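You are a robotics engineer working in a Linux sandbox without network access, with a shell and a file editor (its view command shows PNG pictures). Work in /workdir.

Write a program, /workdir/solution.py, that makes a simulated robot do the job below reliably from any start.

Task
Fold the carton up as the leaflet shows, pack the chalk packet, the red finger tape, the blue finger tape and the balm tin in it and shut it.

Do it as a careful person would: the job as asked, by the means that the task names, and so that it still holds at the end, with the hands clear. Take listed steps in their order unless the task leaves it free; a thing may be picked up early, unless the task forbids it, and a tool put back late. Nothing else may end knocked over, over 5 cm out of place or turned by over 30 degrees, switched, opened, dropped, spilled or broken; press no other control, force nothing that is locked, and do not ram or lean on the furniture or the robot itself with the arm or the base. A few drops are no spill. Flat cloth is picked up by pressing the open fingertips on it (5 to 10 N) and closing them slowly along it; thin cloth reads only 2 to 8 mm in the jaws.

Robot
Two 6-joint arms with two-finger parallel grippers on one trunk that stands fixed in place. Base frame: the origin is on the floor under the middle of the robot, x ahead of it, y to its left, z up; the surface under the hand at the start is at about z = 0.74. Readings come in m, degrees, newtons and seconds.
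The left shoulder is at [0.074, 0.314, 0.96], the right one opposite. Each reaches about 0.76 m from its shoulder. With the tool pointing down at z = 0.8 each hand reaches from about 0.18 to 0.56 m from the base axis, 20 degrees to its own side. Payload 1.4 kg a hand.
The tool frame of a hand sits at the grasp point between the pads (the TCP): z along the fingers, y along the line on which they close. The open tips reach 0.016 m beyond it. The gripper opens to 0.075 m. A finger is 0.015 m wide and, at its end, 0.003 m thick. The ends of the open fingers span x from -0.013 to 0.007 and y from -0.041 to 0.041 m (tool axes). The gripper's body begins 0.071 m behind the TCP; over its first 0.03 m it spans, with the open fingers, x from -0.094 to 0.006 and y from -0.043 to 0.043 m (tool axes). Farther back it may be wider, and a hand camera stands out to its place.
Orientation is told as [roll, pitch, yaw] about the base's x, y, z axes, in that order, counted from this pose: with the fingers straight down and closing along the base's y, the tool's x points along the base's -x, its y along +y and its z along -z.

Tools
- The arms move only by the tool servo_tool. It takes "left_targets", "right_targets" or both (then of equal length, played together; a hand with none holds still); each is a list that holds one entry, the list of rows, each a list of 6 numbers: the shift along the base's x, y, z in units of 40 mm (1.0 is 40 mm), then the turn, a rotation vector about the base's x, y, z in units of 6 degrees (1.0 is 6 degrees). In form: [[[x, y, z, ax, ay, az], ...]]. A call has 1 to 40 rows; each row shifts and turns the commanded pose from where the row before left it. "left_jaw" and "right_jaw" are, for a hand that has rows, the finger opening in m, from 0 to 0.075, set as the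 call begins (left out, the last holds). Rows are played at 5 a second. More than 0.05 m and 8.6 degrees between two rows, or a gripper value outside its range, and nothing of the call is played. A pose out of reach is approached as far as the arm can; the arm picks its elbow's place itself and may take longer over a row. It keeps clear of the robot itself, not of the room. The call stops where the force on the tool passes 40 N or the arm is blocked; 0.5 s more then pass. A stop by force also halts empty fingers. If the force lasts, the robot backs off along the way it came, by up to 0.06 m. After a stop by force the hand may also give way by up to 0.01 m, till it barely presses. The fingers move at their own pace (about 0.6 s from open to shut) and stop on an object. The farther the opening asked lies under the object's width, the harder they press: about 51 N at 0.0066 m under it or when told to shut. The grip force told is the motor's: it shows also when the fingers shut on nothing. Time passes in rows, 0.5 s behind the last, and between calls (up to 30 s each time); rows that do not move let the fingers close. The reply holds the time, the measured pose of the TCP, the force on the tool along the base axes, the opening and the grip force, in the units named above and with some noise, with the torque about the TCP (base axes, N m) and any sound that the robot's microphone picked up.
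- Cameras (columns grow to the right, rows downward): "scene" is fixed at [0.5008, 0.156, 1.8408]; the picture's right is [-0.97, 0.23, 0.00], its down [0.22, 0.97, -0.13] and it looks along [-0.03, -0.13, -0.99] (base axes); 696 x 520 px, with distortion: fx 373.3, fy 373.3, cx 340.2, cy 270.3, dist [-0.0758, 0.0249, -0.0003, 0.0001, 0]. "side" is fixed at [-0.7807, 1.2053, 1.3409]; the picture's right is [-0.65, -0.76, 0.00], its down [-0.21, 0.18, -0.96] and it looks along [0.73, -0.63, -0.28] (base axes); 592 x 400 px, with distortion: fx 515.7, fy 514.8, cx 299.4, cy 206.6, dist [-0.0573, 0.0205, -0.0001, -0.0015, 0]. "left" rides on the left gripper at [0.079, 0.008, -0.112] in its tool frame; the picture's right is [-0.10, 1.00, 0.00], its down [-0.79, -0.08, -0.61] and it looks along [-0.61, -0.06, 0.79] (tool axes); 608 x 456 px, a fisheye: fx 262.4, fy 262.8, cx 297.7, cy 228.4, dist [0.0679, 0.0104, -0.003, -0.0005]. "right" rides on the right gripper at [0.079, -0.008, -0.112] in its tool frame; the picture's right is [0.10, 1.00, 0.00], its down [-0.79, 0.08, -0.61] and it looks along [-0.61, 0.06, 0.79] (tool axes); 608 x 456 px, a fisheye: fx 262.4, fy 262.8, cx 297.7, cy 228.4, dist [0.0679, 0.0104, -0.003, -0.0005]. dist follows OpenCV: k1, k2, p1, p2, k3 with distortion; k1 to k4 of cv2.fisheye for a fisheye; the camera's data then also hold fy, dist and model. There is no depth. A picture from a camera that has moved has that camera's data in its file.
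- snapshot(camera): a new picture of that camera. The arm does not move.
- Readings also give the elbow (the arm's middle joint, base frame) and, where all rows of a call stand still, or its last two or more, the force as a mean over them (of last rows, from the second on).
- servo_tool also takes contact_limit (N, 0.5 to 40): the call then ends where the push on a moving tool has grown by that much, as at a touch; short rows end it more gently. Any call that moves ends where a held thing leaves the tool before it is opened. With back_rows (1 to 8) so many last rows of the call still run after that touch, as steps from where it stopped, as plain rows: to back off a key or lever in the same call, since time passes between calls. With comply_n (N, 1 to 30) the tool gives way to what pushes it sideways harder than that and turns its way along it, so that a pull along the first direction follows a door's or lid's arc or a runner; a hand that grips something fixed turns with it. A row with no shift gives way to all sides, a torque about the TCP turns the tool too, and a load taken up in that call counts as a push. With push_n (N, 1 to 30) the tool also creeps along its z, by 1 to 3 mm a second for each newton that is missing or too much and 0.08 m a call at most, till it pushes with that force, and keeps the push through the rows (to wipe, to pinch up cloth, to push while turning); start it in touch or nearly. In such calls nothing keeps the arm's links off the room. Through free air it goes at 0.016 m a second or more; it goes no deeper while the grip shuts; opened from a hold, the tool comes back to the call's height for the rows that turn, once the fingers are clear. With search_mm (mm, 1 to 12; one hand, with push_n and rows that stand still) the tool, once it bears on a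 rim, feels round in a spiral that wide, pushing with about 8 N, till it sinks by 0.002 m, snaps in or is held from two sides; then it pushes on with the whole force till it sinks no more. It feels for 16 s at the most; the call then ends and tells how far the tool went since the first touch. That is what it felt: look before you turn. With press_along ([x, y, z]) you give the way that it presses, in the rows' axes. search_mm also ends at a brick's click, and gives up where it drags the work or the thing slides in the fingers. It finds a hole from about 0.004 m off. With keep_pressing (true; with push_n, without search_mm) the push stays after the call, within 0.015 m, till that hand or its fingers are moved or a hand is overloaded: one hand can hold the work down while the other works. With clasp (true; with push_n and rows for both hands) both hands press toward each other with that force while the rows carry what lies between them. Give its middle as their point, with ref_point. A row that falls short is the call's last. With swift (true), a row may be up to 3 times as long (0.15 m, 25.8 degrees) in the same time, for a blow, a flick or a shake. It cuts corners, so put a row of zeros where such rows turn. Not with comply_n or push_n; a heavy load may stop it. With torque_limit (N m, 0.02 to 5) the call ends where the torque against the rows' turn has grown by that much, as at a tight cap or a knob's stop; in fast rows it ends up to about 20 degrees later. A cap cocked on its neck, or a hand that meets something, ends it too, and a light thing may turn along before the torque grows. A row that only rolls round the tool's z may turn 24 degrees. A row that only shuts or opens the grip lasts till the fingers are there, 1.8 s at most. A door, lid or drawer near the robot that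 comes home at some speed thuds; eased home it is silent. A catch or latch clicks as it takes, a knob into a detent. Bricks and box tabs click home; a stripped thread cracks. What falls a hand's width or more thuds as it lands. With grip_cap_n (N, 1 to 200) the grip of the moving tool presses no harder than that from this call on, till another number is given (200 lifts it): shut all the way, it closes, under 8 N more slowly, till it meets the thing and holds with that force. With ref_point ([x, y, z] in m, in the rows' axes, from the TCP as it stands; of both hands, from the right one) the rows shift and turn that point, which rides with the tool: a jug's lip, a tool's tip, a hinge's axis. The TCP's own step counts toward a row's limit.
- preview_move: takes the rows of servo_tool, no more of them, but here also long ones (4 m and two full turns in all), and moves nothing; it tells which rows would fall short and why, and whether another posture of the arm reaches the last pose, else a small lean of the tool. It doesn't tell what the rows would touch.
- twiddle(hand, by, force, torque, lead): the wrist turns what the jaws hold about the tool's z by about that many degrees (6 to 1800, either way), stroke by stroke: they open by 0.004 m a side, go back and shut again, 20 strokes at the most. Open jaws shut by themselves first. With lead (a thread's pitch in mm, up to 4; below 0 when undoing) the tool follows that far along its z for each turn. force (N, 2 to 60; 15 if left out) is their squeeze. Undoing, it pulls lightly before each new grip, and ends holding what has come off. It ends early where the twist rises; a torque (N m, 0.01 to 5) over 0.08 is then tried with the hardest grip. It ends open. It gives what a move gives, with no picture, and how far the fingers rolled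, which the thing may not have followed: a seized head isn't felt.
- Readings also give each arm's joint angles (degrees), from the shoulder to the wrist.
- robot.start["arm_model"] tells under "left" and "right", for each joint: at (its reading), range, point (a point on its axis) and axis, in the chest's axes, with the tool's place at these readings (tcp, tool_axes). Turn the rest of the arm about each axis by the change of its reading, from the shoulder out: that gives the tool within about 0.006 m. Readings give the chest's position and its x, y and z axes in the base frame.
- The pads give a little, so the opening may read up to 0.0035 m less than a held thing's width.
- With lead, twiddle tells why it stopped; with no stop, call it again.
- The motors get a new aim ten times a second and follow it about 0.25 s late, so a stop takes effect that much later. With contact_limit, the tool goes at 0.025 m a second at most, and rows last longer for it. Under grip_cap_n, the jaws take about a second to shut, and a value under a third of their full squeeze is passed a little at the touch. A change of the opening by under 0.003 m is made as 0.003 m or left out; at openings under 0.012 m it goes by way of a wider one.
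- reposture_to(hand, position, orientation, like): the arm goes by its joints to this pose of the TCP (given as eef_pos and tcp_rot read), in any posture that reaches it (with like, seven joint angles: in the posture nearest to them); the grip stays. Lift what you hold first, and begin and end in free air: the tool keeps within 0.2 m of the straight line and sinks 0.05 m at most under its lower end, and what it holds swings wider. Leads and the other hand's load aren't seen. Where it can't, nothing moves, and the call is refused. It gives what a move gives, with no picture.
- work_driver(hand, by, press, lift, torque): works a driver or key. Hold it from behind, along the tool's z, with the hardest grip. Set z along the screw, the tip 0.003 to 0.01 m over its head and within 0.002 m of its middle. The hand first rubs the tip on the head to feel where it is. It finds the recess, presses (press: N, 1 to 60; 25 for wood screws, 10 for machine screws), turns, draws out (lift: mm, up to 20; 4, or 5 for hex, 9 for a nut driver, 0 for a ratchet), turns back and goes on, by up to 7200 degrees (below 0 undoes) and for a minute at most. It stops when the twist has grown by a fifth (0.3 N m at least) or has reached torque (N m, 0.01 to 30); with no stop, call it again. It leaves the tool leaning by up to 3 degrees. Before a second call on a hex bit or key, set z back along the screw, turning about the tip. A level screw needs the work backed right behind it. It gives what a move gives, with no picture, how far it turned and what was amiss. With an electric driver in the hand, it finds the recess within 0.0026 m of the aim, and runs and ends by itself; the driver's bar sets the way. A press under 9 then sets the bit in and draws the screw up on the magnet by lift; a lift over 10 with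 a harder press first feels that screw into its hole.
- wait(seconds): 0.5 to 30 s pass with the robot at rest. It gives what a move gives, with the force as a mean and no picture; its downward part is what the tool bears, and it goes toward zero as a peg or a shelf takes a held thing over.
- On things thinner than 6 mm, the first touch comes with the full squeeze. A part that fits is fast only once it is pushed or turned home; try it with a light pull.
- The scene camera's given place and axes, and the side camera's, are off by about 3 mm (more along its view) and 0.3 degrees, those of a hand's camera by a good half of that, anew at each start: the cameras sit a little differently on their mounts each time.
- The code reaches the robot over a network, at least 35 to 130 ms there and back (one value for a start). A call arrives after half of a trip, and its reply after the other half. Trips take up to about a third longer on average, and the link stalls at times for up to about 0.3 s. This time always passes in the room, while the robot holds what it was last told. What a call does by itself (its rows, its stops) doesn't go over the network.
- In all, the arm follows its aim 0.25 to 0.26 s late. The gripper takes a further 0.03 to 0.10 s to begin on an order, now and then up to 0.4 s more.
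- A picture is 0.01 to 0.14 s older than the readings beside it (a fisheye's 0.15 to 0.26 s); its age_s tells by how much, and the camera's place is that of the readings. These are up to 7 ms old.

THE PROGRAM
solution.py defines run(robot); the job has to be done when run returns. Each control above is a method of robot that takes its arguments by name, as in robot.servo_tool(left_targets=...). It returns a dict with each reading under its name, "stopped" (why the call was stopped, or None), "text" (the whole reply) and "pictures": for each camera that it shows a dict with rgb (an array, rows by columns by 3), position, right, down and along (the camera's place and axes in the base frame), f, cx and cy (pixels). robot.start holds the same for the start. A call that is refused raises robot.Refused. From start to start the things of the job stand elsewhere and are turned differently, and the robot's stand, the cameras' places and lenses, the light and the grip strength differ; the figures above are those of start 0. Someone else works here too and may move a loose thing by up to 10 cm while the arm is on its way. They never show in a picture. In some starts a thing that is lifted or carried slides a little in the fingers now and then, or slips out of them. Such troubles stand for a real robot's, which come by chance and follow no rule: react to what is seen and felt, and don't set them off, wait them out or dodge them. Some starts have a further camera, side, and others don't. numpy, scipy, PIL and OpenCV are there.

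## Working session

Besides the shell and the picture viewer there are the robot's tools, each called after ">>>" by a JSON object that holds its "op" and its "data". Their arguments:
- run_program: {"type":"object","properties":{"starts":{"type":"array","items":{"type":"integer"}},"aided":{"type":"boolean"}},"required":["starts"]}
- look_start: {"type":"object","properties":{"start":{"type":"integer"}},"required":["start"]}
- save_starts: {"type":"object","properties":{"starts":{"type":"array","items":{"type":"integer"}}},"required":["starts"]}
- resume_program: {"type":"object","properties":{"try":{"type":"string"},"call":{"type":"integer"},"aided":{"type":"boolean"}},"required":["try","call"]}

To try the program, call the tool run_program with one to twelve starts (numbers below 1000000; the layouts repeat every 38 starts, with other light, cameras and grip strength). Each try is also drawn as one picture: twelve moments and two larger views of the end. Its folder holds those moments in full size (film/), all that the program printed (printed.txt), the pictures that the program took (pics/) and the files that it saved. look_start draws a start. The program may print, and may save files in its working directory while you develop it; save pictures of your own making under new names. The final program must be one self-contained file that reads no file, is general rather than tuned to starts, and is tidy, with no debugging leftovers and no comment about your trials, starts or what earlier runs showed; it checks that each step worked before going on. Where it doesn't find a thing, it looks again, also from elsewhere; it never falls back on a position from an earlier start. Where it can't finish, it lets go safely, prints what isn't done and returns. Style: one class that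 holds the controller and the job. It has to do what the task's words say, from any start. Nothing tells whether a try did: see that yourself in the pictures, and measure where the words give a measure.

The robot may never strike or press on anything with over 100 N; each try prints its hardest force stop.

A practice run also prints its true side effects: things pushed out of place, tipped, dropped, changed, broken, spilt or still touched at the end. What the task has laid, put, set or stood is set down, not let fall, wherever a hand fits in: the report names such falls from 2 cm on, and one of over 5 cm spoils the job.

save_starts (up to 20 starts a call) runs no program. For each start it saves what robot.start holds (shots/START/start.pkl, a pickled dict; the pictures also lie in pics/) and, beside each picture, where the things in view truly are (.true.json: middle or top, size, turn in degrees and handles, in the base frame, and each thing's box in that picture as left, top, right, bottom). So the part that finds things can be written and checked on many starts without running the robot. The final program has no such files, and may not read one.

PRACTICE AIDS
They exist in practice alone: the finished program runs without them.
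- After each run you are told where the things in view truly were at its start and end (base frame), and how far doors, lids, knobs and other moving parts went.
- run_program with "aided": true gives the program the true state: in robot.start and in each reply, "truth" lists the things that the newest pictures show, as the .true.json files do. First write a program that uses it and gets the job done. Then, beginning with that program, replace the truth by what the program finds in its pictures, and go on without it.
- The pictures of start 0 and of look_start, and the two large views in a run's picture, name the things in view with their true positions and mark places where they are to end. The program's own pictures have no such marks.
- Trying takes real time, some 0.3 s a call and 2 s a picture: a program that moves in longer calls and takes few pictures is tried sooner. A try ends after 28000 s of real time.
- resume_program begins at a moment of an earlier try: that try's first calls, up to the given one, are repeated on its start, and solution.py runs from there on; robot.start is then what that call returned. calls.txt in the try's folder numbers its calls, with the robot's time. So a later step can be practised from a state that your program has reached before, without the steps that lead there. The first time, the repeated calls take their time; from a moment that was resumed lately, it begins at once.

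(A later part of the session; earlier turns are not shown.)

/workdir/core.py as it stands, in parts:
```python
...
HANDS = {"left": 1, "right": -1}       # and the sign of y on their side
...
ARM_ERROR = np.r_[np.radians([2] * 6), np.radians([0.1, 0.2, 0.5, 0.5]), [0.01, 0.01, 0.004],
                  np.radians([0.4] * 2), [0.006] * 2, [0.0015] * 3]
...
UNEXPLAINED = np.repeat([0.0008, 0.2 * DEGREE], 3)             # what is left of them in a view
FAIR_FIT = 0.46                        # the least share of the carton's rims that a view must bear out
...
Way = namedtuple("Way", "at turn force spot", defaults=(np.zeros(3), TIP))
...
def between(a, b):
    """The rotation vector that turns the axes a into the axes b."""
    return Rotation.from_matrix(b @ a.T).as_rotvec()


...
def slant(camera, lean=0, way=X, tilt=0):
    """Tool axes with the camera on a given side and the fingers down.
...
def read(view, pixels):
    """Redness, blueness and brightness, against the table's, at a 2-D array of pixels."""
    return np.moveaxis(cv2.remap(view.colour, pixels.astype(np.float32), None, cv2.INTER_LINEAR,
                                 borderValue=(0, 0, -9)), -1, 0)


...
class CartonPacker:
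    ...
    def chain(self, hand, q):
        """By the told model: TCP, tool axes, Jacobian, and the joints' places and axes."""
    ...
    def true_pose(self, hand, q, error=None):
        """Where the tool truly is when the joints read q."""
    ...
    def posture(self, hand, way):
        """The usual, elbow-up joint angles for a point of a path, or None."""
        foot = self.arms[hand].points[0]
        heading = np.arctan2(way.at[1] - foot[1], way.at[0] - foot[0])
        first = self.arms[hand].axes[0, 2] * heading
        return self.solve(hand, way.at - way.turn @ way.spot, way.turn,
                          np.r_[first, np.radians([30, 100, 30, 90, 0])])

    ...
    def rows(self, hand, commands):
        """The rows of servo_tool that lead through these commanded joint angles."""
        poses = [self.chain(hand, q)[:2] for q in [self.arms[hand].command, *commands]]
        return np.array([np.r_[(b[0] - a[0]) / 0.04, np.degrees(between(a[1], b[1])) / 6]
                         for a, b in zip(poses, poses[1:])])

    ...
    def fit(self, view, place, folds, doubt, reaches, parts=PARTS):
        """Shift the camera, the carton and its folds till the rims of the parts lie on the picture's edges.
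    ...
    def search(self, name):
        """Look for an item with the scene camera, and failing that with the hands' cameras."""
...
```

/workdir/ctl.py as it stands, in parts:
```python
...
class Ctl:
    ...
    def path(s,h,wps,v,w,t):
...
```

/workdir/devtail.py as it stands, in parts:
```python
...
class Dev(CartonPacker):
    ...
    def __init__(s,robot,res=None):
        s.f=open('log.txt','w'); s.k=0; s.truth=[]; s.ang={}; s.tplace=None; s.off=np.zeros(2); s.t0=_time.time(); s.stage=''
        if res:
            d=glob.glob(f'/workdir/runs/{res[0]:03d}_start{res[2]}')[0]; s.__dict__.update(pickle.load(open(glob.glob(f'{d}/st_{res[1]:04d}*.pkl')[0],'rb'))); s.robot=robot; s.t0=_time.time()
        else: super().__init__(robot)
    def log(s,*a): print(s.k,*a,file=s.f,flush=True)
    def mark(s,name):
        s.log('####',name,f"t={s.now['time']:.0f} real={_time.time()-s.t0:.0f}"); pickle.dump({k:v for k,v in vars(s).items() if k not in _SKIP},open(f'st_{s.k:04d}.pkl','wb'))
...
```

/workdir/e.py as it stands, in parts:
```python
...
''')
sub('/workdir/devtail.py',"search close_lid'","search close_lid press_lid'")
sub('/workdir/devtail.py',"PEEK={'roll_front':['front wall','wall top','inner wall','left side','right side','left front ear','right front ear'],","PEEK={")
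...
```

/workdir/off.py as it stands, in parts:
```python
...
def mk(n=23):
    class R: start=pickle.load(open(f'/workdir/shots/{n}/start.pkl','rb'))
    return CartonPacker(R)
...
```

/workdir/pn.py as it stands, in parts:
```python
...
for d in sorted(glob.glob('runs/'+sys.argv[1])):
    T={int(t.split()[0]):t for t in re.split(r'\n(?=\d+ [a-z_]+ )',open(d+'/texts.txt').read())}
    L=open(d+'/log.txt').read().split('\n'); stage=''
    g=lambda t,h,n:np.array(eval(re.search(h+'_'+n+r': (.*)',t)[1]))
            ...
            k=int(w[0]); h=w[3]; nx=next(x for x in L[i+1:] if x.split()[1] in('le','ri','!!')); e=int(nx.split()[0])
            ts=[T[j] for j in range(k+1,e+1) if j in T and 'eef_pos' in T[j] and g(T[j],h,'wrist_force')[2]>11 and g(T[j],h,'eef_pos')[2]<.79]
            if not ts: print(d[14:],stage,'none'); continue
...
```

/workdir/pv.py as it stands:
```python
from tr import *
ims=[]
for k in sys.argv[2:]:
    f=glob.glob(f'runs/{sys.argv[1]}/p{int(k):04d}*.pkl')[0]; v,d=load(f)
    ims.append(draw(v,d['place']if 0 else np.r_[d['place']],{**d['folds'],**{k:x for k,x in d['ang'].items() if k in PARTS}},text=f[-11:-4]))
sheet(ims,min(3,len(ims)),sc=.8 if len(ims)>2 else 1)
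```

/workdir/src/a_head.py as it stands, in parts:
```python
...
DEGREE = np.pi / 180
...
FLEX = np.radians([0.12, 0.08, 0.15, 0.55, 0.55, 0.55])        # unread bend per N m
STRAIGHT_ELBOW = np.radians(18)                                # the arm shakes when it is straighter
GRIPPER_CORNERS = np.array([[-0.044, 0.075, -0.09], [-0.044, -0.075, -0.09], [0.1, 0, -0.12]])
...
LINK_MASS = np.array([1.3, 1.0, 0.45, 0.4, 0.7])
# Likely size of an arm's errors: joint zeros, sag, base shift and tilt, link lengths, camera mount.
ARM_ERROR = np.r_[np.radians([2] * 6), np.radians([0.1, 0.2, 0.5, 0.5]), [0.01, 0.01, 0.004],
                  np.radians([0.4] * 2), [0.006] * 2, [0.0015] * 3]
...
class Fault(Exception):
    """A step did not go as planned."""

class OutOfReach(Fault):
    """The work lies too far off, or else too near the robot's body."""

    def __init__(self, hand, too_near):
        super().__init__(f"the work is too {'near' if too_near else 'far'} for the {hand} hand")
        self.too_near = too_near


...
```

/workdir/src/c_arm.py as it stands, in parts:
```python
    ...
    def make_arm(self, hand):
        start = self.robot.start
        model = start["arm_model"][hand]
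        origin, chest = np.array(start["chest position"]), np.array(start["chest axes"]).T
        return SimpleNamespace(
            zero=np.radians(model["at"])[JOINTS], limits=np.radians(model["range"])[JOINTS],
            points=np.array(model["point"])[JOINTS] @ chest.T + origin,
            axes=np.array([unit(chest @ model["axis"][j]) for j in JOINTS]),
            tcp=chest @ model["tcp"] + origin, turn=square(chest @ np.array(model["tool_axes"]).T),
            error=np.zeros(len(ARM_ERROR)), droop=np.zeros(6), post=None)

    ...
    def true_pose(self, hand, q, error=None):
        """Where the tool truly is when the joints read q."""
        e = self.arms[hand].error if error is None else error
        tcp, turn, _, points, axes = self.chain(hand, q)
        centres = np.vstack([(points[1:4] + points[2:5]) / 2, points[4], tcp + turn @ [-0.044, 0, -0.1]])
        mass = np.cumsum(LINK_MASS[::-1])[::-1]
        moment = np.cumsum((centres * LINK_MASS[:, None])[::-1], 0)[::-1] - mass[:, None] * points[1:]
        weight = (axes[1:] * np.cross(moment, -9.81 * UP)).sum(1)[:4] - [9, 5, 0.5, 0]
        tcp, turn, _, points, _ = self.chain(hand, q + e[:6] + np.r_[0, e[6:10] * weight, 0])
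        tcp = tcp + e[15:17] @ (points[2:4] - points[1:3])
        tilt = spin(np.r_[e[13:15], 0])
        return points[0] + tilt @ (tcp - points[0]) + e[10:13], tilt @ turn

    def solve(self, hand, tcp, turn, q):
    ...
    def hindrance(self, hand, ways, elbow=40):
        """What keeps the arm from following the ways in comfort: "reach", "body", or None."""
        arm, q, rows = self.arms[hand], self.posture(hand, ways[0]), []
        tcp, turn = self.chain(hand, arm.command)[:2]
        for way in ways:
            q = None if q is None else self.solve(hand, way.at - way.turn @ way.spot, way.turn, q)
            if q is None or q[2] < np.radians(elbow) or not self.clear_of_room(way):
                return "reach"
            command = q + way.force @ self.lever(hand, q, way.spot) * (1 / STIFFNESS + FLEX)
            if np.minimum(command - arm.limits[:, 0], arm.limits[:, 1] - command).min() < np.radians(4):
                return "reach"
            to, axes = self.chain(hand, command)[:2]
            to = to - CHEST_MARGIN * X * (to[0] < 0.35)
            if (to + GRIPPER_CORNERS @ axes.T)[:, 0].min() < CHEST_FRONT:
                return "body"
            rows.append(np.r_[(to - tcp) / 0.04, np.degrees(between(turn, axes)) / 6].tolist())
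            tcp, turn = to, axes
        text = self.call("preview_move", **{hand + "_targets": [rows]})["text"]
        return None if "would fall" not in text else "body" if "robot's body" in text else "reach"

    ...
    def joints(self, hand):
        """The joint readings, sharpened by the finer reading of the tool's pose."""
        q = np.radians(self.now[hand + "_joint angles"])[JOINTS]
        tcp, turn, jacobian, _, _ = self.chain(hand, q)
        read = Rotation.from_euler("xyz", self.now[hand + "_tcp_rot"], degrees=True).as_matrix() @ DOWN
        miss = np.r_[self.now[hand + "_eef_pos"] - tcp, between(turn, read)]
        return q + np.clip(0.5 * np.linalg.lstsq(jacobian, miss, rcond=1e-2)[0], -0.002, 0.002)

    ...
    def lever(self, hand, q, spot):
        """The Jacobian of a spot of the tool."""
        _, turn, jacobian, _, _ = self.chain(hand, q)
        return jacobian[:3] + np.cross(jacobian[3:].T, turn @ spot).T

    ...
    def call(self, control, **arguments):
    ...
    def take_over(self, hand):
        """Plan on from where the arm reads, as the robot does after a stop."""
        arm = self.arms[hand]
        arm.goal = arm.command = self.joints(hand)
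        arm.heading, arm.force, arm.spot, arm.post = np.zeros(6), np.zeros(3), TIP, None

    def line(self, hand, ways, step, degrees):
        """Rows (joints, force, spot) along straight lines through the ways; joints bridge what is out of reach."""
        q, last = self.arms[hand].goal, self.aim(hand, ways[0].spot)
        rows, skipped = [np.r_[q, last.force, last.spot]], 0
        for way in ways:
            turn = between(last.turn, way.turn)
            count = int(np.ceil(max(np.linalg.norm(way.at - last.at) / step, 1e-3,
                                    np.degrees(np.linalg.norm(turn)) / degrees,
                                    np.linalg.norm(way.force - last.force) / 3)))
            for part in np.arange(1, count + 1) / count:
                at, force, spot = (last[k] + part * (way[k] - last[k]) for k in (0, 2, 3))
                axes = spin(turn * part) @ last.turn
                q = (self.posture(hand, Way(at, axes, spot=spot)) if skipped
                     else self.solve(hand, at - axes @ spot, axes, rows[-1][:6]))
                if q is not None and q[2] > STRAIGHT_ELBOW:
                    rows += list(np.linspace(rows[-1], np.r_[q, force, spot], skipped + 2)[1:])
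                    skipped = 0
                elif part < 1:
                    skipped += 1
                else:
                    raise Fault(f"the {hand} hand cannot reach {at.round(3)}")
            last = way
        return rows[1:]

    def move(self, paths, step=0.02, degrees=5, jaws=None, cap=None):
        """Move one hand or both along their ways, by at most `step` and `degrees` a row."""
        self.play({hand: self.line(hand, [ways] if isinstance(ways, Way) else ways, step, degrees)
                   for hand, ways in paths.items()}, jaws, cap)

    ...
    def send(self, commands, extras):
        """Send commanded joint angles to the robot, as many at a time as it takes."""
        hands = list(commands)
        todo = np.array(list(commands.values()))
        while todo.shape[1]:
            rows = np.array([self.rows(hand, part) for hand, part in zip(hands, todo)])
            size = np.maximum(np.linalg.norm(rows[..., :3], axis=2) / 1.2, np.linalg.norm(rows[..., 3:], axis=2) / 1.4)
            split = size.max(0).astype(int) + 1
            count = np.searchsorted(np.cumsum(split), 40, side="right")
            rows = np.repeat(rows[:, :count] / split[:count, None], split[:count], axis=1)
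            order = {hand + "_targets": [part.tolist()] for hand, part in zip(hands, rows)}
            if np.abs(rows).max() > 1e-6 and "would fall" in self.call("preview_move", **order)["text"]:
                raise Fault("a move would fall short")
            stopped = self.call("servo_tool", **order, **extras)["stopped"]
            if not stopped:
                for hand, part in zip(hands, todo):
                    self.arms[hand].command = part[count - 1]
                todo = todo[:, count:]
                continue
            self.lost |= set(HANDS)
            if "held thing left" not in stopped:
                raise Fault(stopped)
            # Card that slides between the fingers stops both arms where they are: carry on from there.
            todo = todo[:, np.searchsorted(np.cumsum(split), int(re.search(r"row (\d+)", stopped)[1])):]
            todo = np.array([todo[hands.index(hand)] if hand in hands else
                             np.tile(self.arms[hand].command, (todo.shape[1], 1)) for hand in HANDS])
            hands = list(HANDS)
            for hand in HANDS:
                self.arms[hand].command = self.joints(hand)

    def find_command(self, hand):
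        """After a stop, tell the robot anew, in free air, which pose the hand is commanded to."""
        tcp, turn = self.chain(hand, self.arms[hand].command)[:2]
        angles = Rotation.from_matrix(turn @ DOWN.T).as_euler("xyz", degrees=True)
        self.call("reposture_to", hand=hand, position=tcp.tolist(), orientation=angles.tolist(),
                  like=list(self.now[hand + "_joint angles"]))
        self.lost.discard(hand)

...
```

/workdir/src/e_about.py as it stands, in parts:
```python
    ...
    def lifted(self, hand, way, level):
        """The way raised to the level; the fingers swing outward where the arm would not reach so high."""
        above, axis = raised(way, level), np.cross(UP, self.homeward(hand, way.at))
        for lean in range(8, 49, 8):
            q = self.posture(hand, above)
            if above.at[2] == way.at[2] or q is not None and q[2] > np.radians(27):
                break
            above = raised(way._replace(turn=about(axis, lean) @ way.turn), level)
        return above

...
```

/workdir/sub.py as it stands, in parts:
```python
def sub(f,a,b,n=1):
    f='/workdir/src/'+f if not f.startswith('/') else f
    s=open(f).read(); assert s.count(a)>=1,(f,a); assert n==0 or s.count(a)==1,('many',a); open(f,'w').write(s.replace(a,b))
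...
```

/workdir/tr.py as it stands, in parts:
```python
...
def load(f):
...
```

```bash
cd /workdir && cat tr.py | head -30; nproc; cat > cal1.py <<'E'
from tr import *
import glob
from multiprocessing import Pool
def job(a):
    d,h=a
    st=pickle.load(open(sorted(glob.glob(d+'/st_*.pkl'))[0],'rb')); k0=int(sorted(glob.glob(d+'/st_*.pkl'))[0][-8:-4])
    c=mk(); c.arms=st['arms']; out=[]
    for f in sorted(glob.glob(f'{d}/p*{h[:2]}.pkl')):
        if int(f[-10:-6])>k0: break
        v,D=load(f); q=D['q']
        tcp,turn=c.true_pose(h,q); v.eye,v.axes=tcp+turn@(v.mount[0]+c.arms[h].error[17:]),turn@v.mount[1]
        if c.fit(v,D['place'],D['folds'],[0.015,4,0,0,0],(10,6,3,2))[2]<FAIR_FIT: continue
        del v.colour
        out.append((q,v,np.linalg.inv(np.linalg.cholesky(v.doubt+np.diag(UNEXPLAINED**2)))))
    return (d[14:],h),(c.arms,out,st['off'])
if __name__=='__main__':
    with Pool(3) as p: R=dict(p.map(job,[(d,h) for d in sorted(glob.glob('runs/092_*')) for h in HANDS]))
    pickle.dump(R,open('sights.pkl','wb')); print({k:len(v[1]) for k,v in R.items()})
E
time OMP_NUM_THREADS=1 python3 cal1.py
```

```text
from off import *
import glob,time,os
def load(f):
    d=pickle.load(open(f,'rb')); rgb=cv2.imread(f[:-3]+'png')[...,::-1]
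    light=np.log(cv2.GaussianBlur(rgb.astype(np.float32),(0,0),.7)+2)
    v=SimpleNamespace(**d['view']); v.colour=np.dstack([light[...,0]-light[...,1],light[...,2]-light[...,1],light.mean(2)])-d['table']; v.rgb=rgb
    if 'seed' in d or os.environ.get('NEW'):
        t=v.colour[(abs(v.colour)<[.06,.06,.8]).all(2)]; v.colour=v.colour-(np.median(t,0) if len(t)>3000 else 0)
    v.colour=v.colour.astype(np.float32)
    if not hasattr(v,'bare'): v.bare=getattr(v,'edge',0),9
    d['unsure']=pickle.load(open(f[:-3]+'uns','rb')) if os.path.exists(f[:-3]+'uns') else None
    return v,d
def draw(v,place,folds,sc=1,text=''):
    im=np.ascontiguousarray(np.clip(255*(v.rgb[...,::-1]/255.)**.75,0,255).astype(np.uint8)); im=cv2.resize(im,None,fx=sc,fy=sc,interpolation=cv2.INTER_CUBIC)
    s=seek_rims(v,*panel_frames(place,folds),2)
    if s:
        for p,f,cl in zip(s.pixels,s.found,s.clear): cv2.circle(im,tuple(((p+.5)*sc).astype(int).tolist()),1,(0,255,0) if f>.5 else (0,0,255) if cl>.5 else (255,0,0),-1)
    cv2.putText(im,text,(3,16),0,.55,(0,255,255),1)
    return im
def sheet(ims,cols,out='m1.png',sc=1):
    H=max(i.shape[0] for i in ims);W=max(i.shape[1] for i in ims)
    ims=[cv2.copyMakeBorder(i,0,H-i.shape[0],0,W-i.shape[1],0) for i in ims]
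    while len(ims)%cols: ims.append(ims[0]*0)
    cv2.imwrite(out,cv2.resize(np.vstack([np.hstack(ims[i:i+cols]) for i in range(0,len(ims),cols)]),None,fx=sc,fy=sc,interpolation=cv2.INTER_AREA))
2
{('194', 'left'): 24, ('194', 'right'): 24, ('47', 'left'): 24, ('47', 'right'): 28, ('49', 'left'): 24, ('49', 'right'): 24, ('50', 'left'): 24, ('50', 'right'): 24, ('53', 'left'): 24, ('53', 'right'): 24, ('57', 'left'): 24, ('57', 'right'): 24, ('60', 'left'): 24, ('60', 'right'): 24, ('63', 'left'): 24, ('63', 'right'): 24, ('64', 'left'): 24, ('64', 'right'): 24, ('74', 'left'): 24, ('74', 'right'): 24}
real	0m15.147s
user	0m24.702s
sys	0m1.987s
```

```bash
cd /workdir && cat > cal2.py <<'E'
from off import *
R=pickle.load(open('sights.pkl','rb')); c=mk()
def fit(key,sig,tp=None):
    c.arms,S,off=R[key]; h=key[1]; tp=tp or c.true_pose
    def mis(x,raw=False):
        e=x*sig; rows=[]
        for q,v,w in S:
            tcp,turn=tp(h,q,e); eye=tcp+turn@(v.mount[0]+e[17:20])
            r=np.r_[eye-v.eye,between(v.axes,turn@v.mount[1])]; rows.append(r if raw else w@r)
        return np.array(rows) if raw else np.r_[np.ravel(rows),x]
    r=least_squares(mis,np.zeros(len(sig)),loss='soft_l1',f_scale=1.5,max_nfev=30)
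    return r.x*sig,r.cost,mis(r.x,True),off
def D(h,q,e):   # wrist offsets turn the hand about the TCP
    e0=e.copy(); e0[3:6]=0
    return c.true_pose(h,q,e0)[0],c.true_pose(h,q,e)[1]
if __name__=='__main__':
  for key in [('60','right'),('50','left'),('74','left'),('57','left'),('53','left'),('47','left'),('63','left'),('50','right')]:
    A=ARM_ERROR.copy(); C=A.copy(); C[:6]*=5; C[10:13]=.005,.005,.003
    B=A.copy(); B[10:13]=.04,.04,.02; B[3:6]*=2
    for n,s,tp in (('A',A,None),('B',B,None),('C',C,None),('D',B,D)):
        e,cost,r,off=fit(key,s,tp)
        print(*key,n,f'{cost:.0f}',np.degrees(e[:6]).round(1),np.degrees(e[6:10]).round(2),((e[10:13]-np.r_[off,0])*1e3).round(),np.degrees(e[13:15]).round(1),(e[15:]*1e3).round(),f'{r[:,:3].std()*1e3:.1f}')
E
python3 cal2.py | sed -E 's/\. +/ /g; s/\.\]/]/g; s/\[ +/[/g; s/ +\]/]/g; s/ +/ /g;s/\b0\.([0-9])/.\1/g'
```

```text
60 right A 63 [0 -.9 1 10 -2.6 -1.6] [.1 .03 .29 .1] [44 -5 -9] [-.2 0] [-11 1 2 1 -1] 1.3
60 right B 52 [0 -1 .8 10.3 -2.6 -1.6] [.1 -.01 .31 .07] [45 -5 -10] [-.2 0] [-10 0 2 1 -1] 1.3
60 right C 66 [-0 -.9 1 10 -2.6 -1.6] [.1 .04 .29 .11] [44 -5 -8] [-.2 .1] [-12 2 2 1 -1] 1.3
60 right D 192 [.3 -1.1 7.1 3.5 -2.6 -1.3] [.11 2.08 -1.7 .36] [39 -3 22] [-.3 -.2] [-16 -0 1 -0 2] 2.9
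50 left A 32 [.1 .5 0 -5.4 0 -.2] [.02 -0 .62 .35] [-21 2 2] [.3 -.7] [-2 -2 -3 0 2] .7
50 left B 28 [.1 .5 .1 -5.5 0 -.2] [.02 .02 .62 .35] [-21 2 3] [.3 -.7] [-2 -1 -3 0 3] .7
50 left C 33 [.1 .4 .1 -5.4 0 -.2] [.02 -0 .61 .35] [-20 2 2] [.3 -.7] [-2 -2 -3 0 2] .7
50 left D 78 [-.2 2 -3.9 -2.6 -.4 -.4] [-.04 -.85 1.39 .59] [-20 -1 -9] [.6 -.9] [7 -4 -4 1 0] 1.3
74 left A 53 [1.1 .3 .2 -3.5 2.5 .4] [.04 .02 .68 -.04] [-11 3 2] [-.2 -.6] [-6 -3 0 1 0] 2.1
74 left B 51 [1.1 .3 .3 -3.6 2.5 .4] [.04 .04 .66 -.03] [-12 3 3] [-.2 -.6] [-7 -2 0 1 0] 2.1
74 left C 53 [1.1 .2 .3 -3.6 2.5 .4] [.04 .02 .66 -.04] [-11 3 2] [-.2 -.6] [-6 -3 0 1 0] 2.1
74 left D 113 [.7 .6 -2.4 -1.2 2.5 -.1] [.03 -.66 1.21 .2] [-9 5 -8] [-.3 -.4] [-3 -6 0 1 0] 2.8
57 left A 50 [-.2 .6 .8 .2 -.6 6.5] [.02 .08 .67 .15] [5 4 -1] [.3 -1.2] [-1 -5 1 -1 -3] 1.5
57 left B 48 [-.2 .6 .8 .2 -.6 6.6] [.03 .08 .66 .15] [5 4 -1] [.3 -1.2] [-1 -5 1 -1 -3] 1.5
57 left C 49 [-.2 .6 .9 .1 -.6 6.5] [.02 .09 .67 .16] [5 4 -0] [.3 -1.2] [-1 -5 1 -1 -2] 1.5
57 left D 50 [-0 .7 1 -.1 -.8 6.7] [.02 .14 .6 .19] [5 3 1] [.4 -1.2] [-1 -5 1 -6 -2] 1.5
53 left A 35 [.4 -.3 .5 -2.6 1.8 -4] [.02 .07 .69 .31] [-10 -6 -0] [-.1 -.2] [1 -2 1 -1 1] 1.2
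53 left B 33 [.4 -.3 .6 -2.7 1.8 -4] [.02 .07 .68 .31] [-10 -6 -0] [-.1 -.2] [1 -2 1 -1 1] 1.1
53 left C 34 [.4 -.4 .6 -2.7 1.8 -3.9] [.02 .08 .67 .32] [-10 -6 -0] [-.1 -.2] [1 -2 1 -1 1] 1.2
53 left D 71 [-.2 .5 -1.2 -1.4 1.6 -4.5] [-.01 -.48 1.26 .56] [-8 -6 -5] [-.1 -.3] [4 -2 1 3 -0] 1.6
47 left A 44 [-.6 .4 .2 -2.6 -1.2 -.4] [.04 .06 .68 .04] [-9 -1 1] [.2 -.6] [0 -1 -2 0 1] 1.5
47 left B 43 [-.6 .4 .3 -2.7 -1.2 -.4] [.04 .08 .66 .04] [-9 -1 2] [.2 -.6] [0 -0 -2 0 1] 1.5
47 left C 45 [-.5 .3 .3 -2.7 -1.2 -.4] [.05 .06 .66 .03] [-9 -1 1] [.2 -.6] [0 -0 -2 0 1] 1.5
47 left D 47 [-.4 .9 -1.9 -1 -1.4 -.3] [.01 -.18 1.08 -0] [-10 -3 -4] [.4 -.7] [-1 -2 -2 0 1] 1.8
63 left A 33 [-.3 .6 1 1 -.8 .4] [.04 .15 .53 .12] [10 -0 -1] [0 -1] [-1 -0 -0 -2 1] 1.5
63 left B 32 [-.3 .6 .9 1.1 -.8 .4] [.04 .14 .54 .12] [10 -0 -1] [0 -1] [-1 -1 -0 -2 0] 1.5
63 left C 35 [-.3 .6 1 1 -.8 .4] [.03 .15 .53 .13] [10 -0 -1] [0 -1] [-1 0 -0 -2 1] 1.4
63 left D 37 [-.1 .6 1.8 .1 -.8 .6] [.04 .29 .34 .04] [9 -1 2] [.1 -1] [1 1 -0 -2 1] 1.6
50 right A 26 [.5 -.2 -.4 -1 2.1 4.6] [.07 .01 .74 .35] [-7 0 -3] [-.1 -.2] [-0 -4 3 -1 -1] .9
50 right B 24 [.5 -.3 -.5 -1 2.2 4.6] [.07 -0 .73 .34] [-7 0 -4] [-.1 -.2] [0 -4 3 -1 -1] .9
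50 right C 25 [.5 -.2 -.4 -1.1 2.1 4.6] [.07 .01 .73 .35] [-7 0 -3] [-.1 -.2] [-0 -4 3 -1 -1] .9
50 right D 54 [.1 -.5 -.9 -.2 2.3 4.2] [.09 -.22 .83 .46] [-6 -3 -7] [.1 -0] [2 1 3 2 -1] 1.3
```

```bash
cd /workdir && cat > cal3.py <<'E'
from cal2 import *
B=ARM_ERROR.copy(); B[10:13]=.04,.04,.02; B[3:6]*=2
E={}
for key in R:
    e,cost,r,off=fit(key,B); E[key]=e,off,c.arms
pickle.dump(E,open('errs.pkl','wb'))
E
python3 cal3.py; cat > cal4.py <<'E'
from off import *
E=pickle.load(open('errs.pkl','rb')); c=mk()
print('sag',np.degrees([v[0][6:10] for v in E.values()]).mean(0),np.degrees([v[0][6:10] for v in E.values()]).std(0))
print('off',np.degrees([v[0][:6] for v in E.values()]).mean(0),np.degrees([v[0][:6] for v in E.values()]).std(0))
print('tilt',np.degrees([v[0][13:15] for v in E.values()]).mean(0),np.degrees([v[0][13:15] for v in E.values()]).std(0))
print('rest',np.mean([v[0][15:] for v in E.values()],0)*1e3,np.std([v[0][15:] for v in E.values()],0)*1e3)
def errs(p,lean=0):
    o=[]
    for (n,h),(e,off,arms) in E.items():
        c.arms=arms; keep=arms[h].error; arms[h].error=np.zeros(20)
        q=arms[h].zero if p is None else c.posture(h,Way(np.array(p)*[1,HANDS[h],1],slant(-X,lean),spot=np.zeros(3))); arms[h].error=keep
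        o.append((c.true_pose(h,q,e)[0]-np.r_[off,0]-c.chain(h,q)[0])*[1,HANDS[h],1])
    return np.array(o)*1e3
for p in [None]+[(x,y,z) for x in(.35,.45) for y in(.1,.2,.3,.4) for z in(.8,.9)]:
    o=errs(p); print(p,o.mean(0).round(1),o.std(0).round(1))
E
python3 cal4.py
```

```text
sag [0.037 0.043 0.674 0.18 ] [0.022 0.056 0.124 0.172]
off [-0.014  0.149  0.435 -0.275  0.258 -0.161] [0.553 0.567 0.373 3.124 1.574 2.767]
tilt [-0.003 -0.696] [0.158 0.426]
rest [-1.457 -1.662  0.585  0.344 -0.394] [3.243 1.82  1.66  1.229 1.316]
None [-0.5  0.7 -1.1] [2.2 7.1 1.5]
(0.35, 0.1, 0.8) [ 0.6  0.9 -0.4] [1.7 6.8 1. ]
(0.35, 0.1, 0.9) [-0.   0.4 -0.9] [1.7 6.8 1.1]
(0.35, 0.2, 0.8) [0.3 0.5 0.1] [1.7 3.7 0.9]
(0.35, 0.2, 0.9) [-0.3  0.3 -0.4] [1.7 3.7 1. ]
(0.35, 0.3, 0.8) [0.  0.1 0.4] [1.8 1.8 0.9]
(0.35, 0.3, 0.9) [-0.6 -0.  -0.1] [1.8 1.8 1. ]
(0.35, 0.4, 0.8) [-0.2 -0.5  0.4] [1.9 4.6 0.9]
(0.35, 0.4, 0.9) [-0.8 -0.4 -0.1] [2.  4.6 1.1]
(0.45, 0.1, 0.8) [ 0.3  0.8 -0.4] [1.3 5.6 1.1]
(0.45, 0.1, 0.9) [ 0.1  0.3 -0.7] [1.4 5.5 1.2]
(0.45, 0.2, 0.8) [0.  0.5 0.2] [1.4 3.  0.9]
(0.45, 0.2, 0.9) [-0.3  0.2 -0.1] [1.5 2.9 1. ]
(0.45, 0.3, 0.8) [-0.2  0.1  0.5] [1.6 1.4 0.9]
(0.45, 0.3, 0.9) [-0.5  0.   0.1] [1.7 1.3 1. ]
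(0.45, 0.4, 0.8) [-0.4 -0.4  0.4] [1.6 3.6 1. ]
(0.45, 0.4, 0.9) [-0.7 -0.2  0.1] [1.8 3.6 1.1]
```

```bash
cd /workdir && cat > rd.py <<'E'
# python3 rd.py RUN_startN FROM TO HAND : readings
import re,sys
T=re.split(r'\n(?=\d+ [a-z_]+ )',open(f'runs/{sys.argv[1]}/texts.txt').read()); h=sys.argv[4]
for t in T:
    k=int(t.split()[0])
    if 'eef_pos' not in t or not int(sys.argv[2])<=k<=int(sys.argv[3]): continue
    g=lambda n:re.search(h+'_'+n+r': (.*)',t)[1].replace(', ',' ').replace('0.','.').replace(' .0 ',' ')
    print(k,t.split()[1][:5],re.search(r'time: (\S+)',t)[1],g('eef_pos'),g('joint angles'),'F',g('wrist_force'),g('torque'),g('width'),'STOP' if 'stopped' in t else '')
E
python3 rd.py 092_start60 253 296 right; python3 pv.py 092_start60 257 262 267 289
```

```text
255 servo 252.3 [.6026 -.2779 .8643] [3.0 57.9 45.2 55.4 92.7 2.9] F [-7.2 -.8 -.7] [.03 -.03 .06] .075 
256 wait 253.4 [.5981 -.2779 .8597] [3.0 58.4 44.8 56.7 92.8 3.0] F [-7.5 -.6 -.8] [.03 .03 .03] .075 
260 servo 255.8 [.6495 -.2727 .865] [3.3 55.6 53.1 36.5 93.0 2.9] F [8.4 -.1 .2] [.05 .09 .02] .075 
261 wait 256.9 [.6489 -.2724 .8634] [3.3 55.2 54.2 35.6 93.1 2.9] F [7.0 -1.0 -.5] [-.02 .05 .02] .075 
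265 servo 258.9 [.5967 -.2747 .8665] [3.4 41.0 79.1 24.9 93.1 3.0] F [5.0 -.6 .5] [.01 .04 .04] .075 
266 wait 260.0 [.5958 -.2746 .865] [3.4 4.9 79.6 24.4 93.1 3.0] F [5.8 -.9 -.8] [-.01 .01 .02] .075 
271 servo 263.4 [.6148 -.2734 .8335] [4.7 68.0 32.2 61.3 89.9 -25.6] F [-8.3 -.8 -.6] [.04 -.06 .03] .075 STOP
272 repos 264.2 [.6329 -.2724 .8497] [4.6 66.1 33.5 56.7 9.0 -25.1] F [-14.5 -.2 3.2] [-.11 -.46 -.09] .0747 
274 servo 266.4 [.6042 -.2744 .8838] [4.8 54.4 47.9 54.6 9.5 -25.0] F [7.5 .4 1.3] [.03 .02 -.03] .075 
275 repos 267.2 [.6242 -.2733 .9124] [4.7 51.7 48.2 5.1 9.5 -25.0] F [6.5 .3 2.3] [.01 .06 -.02] .075 
277 servo 271.1 [.2836 -.3452 .9044] [-8.4 -6.7 127.5 49.6 92.2 -7.2] F [2.7 .4 -.4] [.02 -.09 -.01] .075 
280 servo 275.2 [.6111 -.2781 .8766] [2.8 58.5 41.4 56.8 92.4 2.2] F [-6.8 -.5 -.6] [.01 -.04 .02] .075 STOP
281 repos 276.1 [.6079 -.2781 .8715] [2.8 59.0 41.4 57.4 92.4 2.2] F [-6.8 -.3 -1.5] [-.01 -.06 .0] .075 
283 servo 278.5 [.6039 -.279 .852] [2.7 61.8 4.1 58.4 92.4 2.2] F [-3.5 .2 -1.9] [.0 -.02 -.03] .075 STOP
285 repos 279.4 [.6017 -.2791 .8547] [2.8 61.2 4.6 58.7 92.4 2.2] F [6.3 -.5 -.4] [-.01 .05 -.02] .075 
287 servo 280.4 [.6011 -.2769 .8605] [3.0 59.8 42.0 58.1 92.4 2.4] F [-8.0 -.9 -.5] [.02 -.04 .06] .075 
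288 wait 281.5 [.6003 -.2756 .8602] [3.1 6.2 41.3 58.7 92.5 2.6] F [-7.4 -1.2 -1.6] [.01 .05] .075 
293 servo 283.7 [.6141 -.2746 .8173] [3.2 54.7 63.5 33.6 92.7 2.6] F [6.9 -.1 -1.7] [.04 .03 .03] .075 
295 servo 285.9 [.6219 -.2735 .7876] [3.3 56.5 68.2 24.1 92.7 2.7] F [-.2 -.2 .5] [.07 .04 .07] .075 
296 servo 290.1 [.6215 -.2734 .7853] [3.3 56.7 68.3 23.9 92.8 2.7] F [-.6 -.8 2.6] [.06 .11 .03] .0425 
```

View /workdir/m1.png

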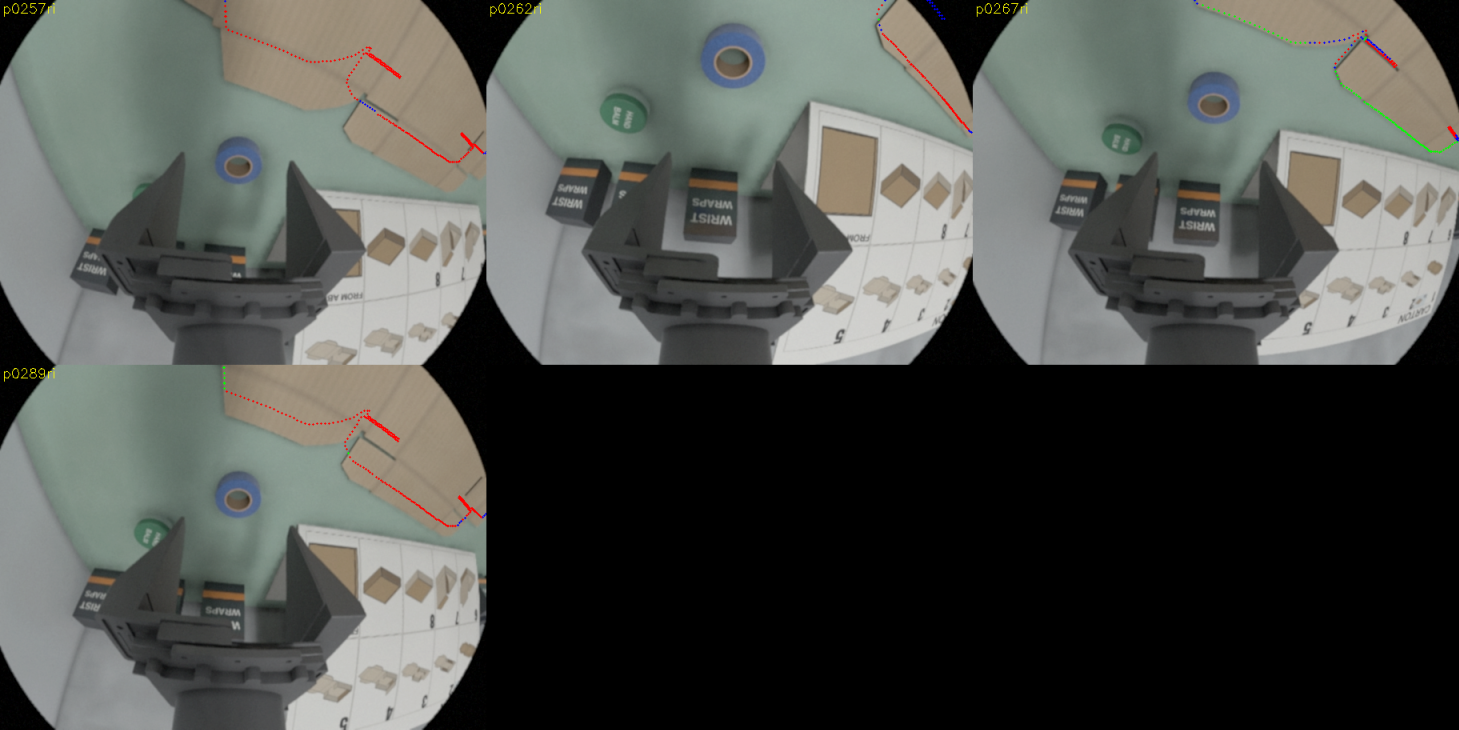

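```bash
cd /workdir
cat sub.py; python3 - <<'E'
import sys; sys.path.insert(0,'/workdir')
from sub import *
sub('src/a_head.py','''STRAIGHT_ELBOW = np.radians(18) ''','''TRUE_POSTURE = np.radians([0, 35, 85, 60, 90, 0])              # where the read TCP is right, whatever the joints' zeros
STRAIGHT_ELBOW = np.radians(18) ''')
sub('src/a_head.py','''# Likely size of an arm's errors: joint zeros, sag, base shift and tilt, link lengths, camera mount.
ARM_ERROR = np.r_[np.radians([2] * 6), np.radians([0.1, 0.2, 0.5, 0.5]), [0.01, 0.01, 0.004],''',
'''# Likely size of an arm's errors: joint zeros, sag, shift and tilt against the scene camera, link lengths, camera mount.
ARM_ERROR = np.r_[np.radians([0.8, 0.8, 0.8, 3, 2, 3]), np.radians([0.1, 0.2, 0.5, 0.5]), [0.007, 0.007, 0.004],''')
sub('src/c_arm.py','''        return points[0] + tilt @ (tcp - points[0]) + e[10:13], tilt @ turn
''','''        return points[0] + tilt @ (tcp - points[0]) + e[10:13] - self.arms[hand].bias @ e[:6], tilt @ turn

    def elbow(self, hand, q):
        """The elbow's bend as it is read, or as it truly is if that is less."""
        arm = self.arms[hand]
        shoulder, joint, wrist = self.chain(hand, q + arm.error[:6])[3][1:4]
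        upper, fore = np.linalg.norm([joint - shoulder, wrist - joint], axis=1)
        spans = np.linalg.norm([wrist - shoulder, wrist - shoulder - arm.bias @ arm.error[:6]], axis=1)
        read, true = np.arccos(np.clip((spans ** 2 - upper ** 2 - fore ** 2) / (2 * upper * fore), -1, 1))
        return q[2] + min(0, true - read)
''')
sub('src/c_arm.py','''            error=np.zeros(len(ARM_ERROR)), droop=np.zeros(6), post=None)''','''            error=np.zeros(len(ARM_ERROR)), droop=np.zeros(6), post=None, press=26)''')
sub('src/b_class.py','''        for hand in HANDS:
            self.take_over(hand)
''','''        for hand in HANDS:
            self.arms[hand].bias = self.chain(hand, TRUE_POSTURE)[2][:3]
            self.take_over(hand)
''')
sub('src/c_arm.py','''q is None or q[2] < np.radians(elbow) or''','''q is None or self.elbow(hand, q) < np.radians(elbow) or''')
sub('src/c_arm.py','''q is not None and q[2] > STRAIGHT_ELBOW''','''q is not None and self.elbow(hand, q) > STRAIGHT_ELBOW''')
sub('src/e_about.py','''q is not None and q[2] > np.radians(27)''','''q is not None and self.elbow(hand, q) > np.radians(27)''')
sub('src/c_arm.py','''        _, turn, jacobian, _, _ = self.chain(hand, q)
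        return jacobian[:3] + np.cross''','''        _, turn, jacobian, _, _ = self.chain(hand, q + self.arms[hand].error[:6])
        return jacobian[:3] + np.cross''')
between('src/c_arm.py','''        hands = list(commands)
''','''    def find_command''','''        hands, stops = list(commands), 0
        todo = np.array(list(commands.values()))
        while todo.shape[1]:
            rows = np.array([self.rows(hand, part) for hand, part in zip(hands, todo)])
            size = np.maximum(np.linalg.norm(rows[..., :3], axis=2) / 1.2, np.linalg.norm(rows[..., 3:], axis=2) / 1.4)
            split = size.max(0).astype(int) + 1
            count = np.searchsorted(np.cumsum(split), 40, side="right")
            rows = np.repeat(rows[:, :count] / split[:count, None], split[:count], axis=1)
            order = {hand + "_targets": [part.tolist()] for hand, part in zip(hands, rows)}
            if np.abs(rows).max() > 1e-6 and "would fall" in self.call("preview_move", **order)["text"]:
                raise Fault("a move would fall short")
            stopped = self.call("servo_tool", **order, **extras)["stopped"]
            if not stopped:
                for hand, part in zip(hands, todo):
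                    self.arms[hand].command = part[count - 1]
                todo = todo[:, count:]
                continue
            # A stop halts both arms where they are. Carry on from there if card has only slid between the
            # fingers, or if an arm that hangs askew counts as blocked although it has arrived.
            self.lost |= set(HANDS)
            stops += 1
            row, hand = re.search(r"row (\\d+) \\((\\w+) hand", stopped).groups()
            todo = todo[:, np.searchsorted(np.cumsum(split), int(row)):]
            todo = np.array([todo[hands.index(hand)] if hand in hands else
                             np.tile(self.arms[hand].command, (todo.shape[1], 1)) for hand in HANDS])
            hands = list(HANDS)
            arrived = "blocked" in stopped and abs(todo[hands.index(hand), 0] - self.joints(hand)).max() < 4 * DEGREE
            if stops > 4 or not (arrived or "held thing left" in stopped):
                raise Stopped(stopped)
            if arrived:
                todo[hands.index(hand), 0] = self.joints(hand)
            for hand in HANDS:
                self.arms[hand].command = self.joints(hand)

''')
sub('src/a_head.py','''class OutOfReach(Fault):''','''class Stopped(Fault):
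    """The robot has stopped a move."""


class OutOfReach(Fault):''')
sub('devtail.py',"s.robot=robot; s.t0=_time.time()\n","""s.robot=robot; s.t0=_time.time()
            for h,A in s.arms.items():
                if not hasattr(A,'bias'): A.bias=s.chain(h,TRUE_POSTURE)[2][:3]; A.error[10:13]+=A.bias@A.error[:6]; A.press=26
""")
E
grep -h -o "stopped in row [0-9]* ([a-z ]*): [a-z ]*" runs/0[89]*/texts.txt | sed 's/[0-9]\+/N/' | sort | uniq -c; grep -h "stopped" runs/0[789]*/texts.txt | grep -v "stopped in row [0-9]* (\(left\|right\) hand)" | sort | uniq -c | head; grep -A12 -B3 "fold_side 1" runs/092_start49/log.txt | cut -c1-220
```

```text
def sub(f,a,b,n=1):
    f='/workdir/src/'+f if not f.startswith('/') else f
    s=open(f).read(); assert s.count(a)>=1,(f,a); assert n==0 or s.count(a)==1,('many',a); open(f,'w').write(s.replace(a,b))
def between(f,a,b,new):
    f='/workdir/src/'+f if not f.startswith('/') else f
    s=open(f).read(); i=s.index(a); j=s.index(b,i+1) if b else len(s); open(f,'w').write(s[:i]+new+s[j:])
     18 stopped in row N (left hand): the arm was blocked 
     12 stopped in row N (left hand): the force on the tool passed its limit at 
     18 stopped in row N (left hand): the held thing left the tool
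     17 stopped in row N (right hand): the arm was blocked
      6 stopped in row N (right hand): the arm was blocked 
      3 stopped in row N (right hand): the force on the tool passed its limit at 
      4 stopped in row N (right hand): the held thing left the tool
459 #### bring  t=479 real=620
464   le [0.389 0.051] 181.3 q=0.56 e=[-1.4 -0.8  0.3] lbe=-19/-14
487   le [0.436 0.054] 181.3 q=0.63 e=[-1.4 -0.1  0.3] lbe=-19/-14
487 #### fold_side 1 t=512 real=659
492   le [0.438 0.055] 181.4 q=0.63 e=[0.2 0.7 0.4]
494  > start_fold left 0.0 11.0
506    SOUND heard: thud, thud
529   sc [0.438 0.055] 181.4 q=0.00 e=[-53.8 -78.3 -31.6] rs=0
529 !! FAULT Fault('the carton is not to be seen') [('<lambda>', 1187), ('look_at_side', 1191), ('look', 1041), ('peer', 1035), ('note', 1790), ('note', 810), ('find_carton', 831)] 
544   sc [0.438 0.055] 181.4 q=0.01 e=[-53.8 -78.3 -31.6] rs=0
544 !! FAULT Fault('the carton is not to be seen') [('<lambda>', 1187), ('look_at_side', 1191), ('look', 1041), ('peer', 1035), ('note', 1790), ('note', 810), ('find_carton', 831)] 
559   sc [0.438 0.055] 181.4 q=0.00 e=[-53.8 -78.3 -31.6] rs=0
559 !! FAULT Fault('the carton is not to be seen') [('<lambda>', 1187), ('look_at_side', 1191), ('look', 1041), ('peer', 1035), ('note', 1790), ('note', 810), ('find_carton', 831)] 
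574   sc [0.438 0.055] 181.4 q=0.00 e=[-53.8 -78.3 -31.6] rs=0
574 !! FAULT Fault('the carton is not to be seen') [('<lambda>', 1187), ('look_at_side', 1191), ('look', 1041), ('peer', 1035), ('note', 1790), ('note', 810), ('find_carton', 831)] 
589   sc [0.438 0.055] 181.4 q=0.00 e=[-53.8 -78.3 -31.6] rs=0Traceback (most recent call last):
  File "<stdin>", line 3, in <module>
  File "/workdir/sub.py", line 3, in sub
    s=open(f).read(); assert s.count(a)>=1,(f,a); assert n==0 or s.count(a)==1,('many',a); open(f,'w').write(s.replace(a,b))
      ~~~~^^^
FileNotFoundError: [Errno 2] No such file or directory: '/workdir/src/src/a_head.py'
```

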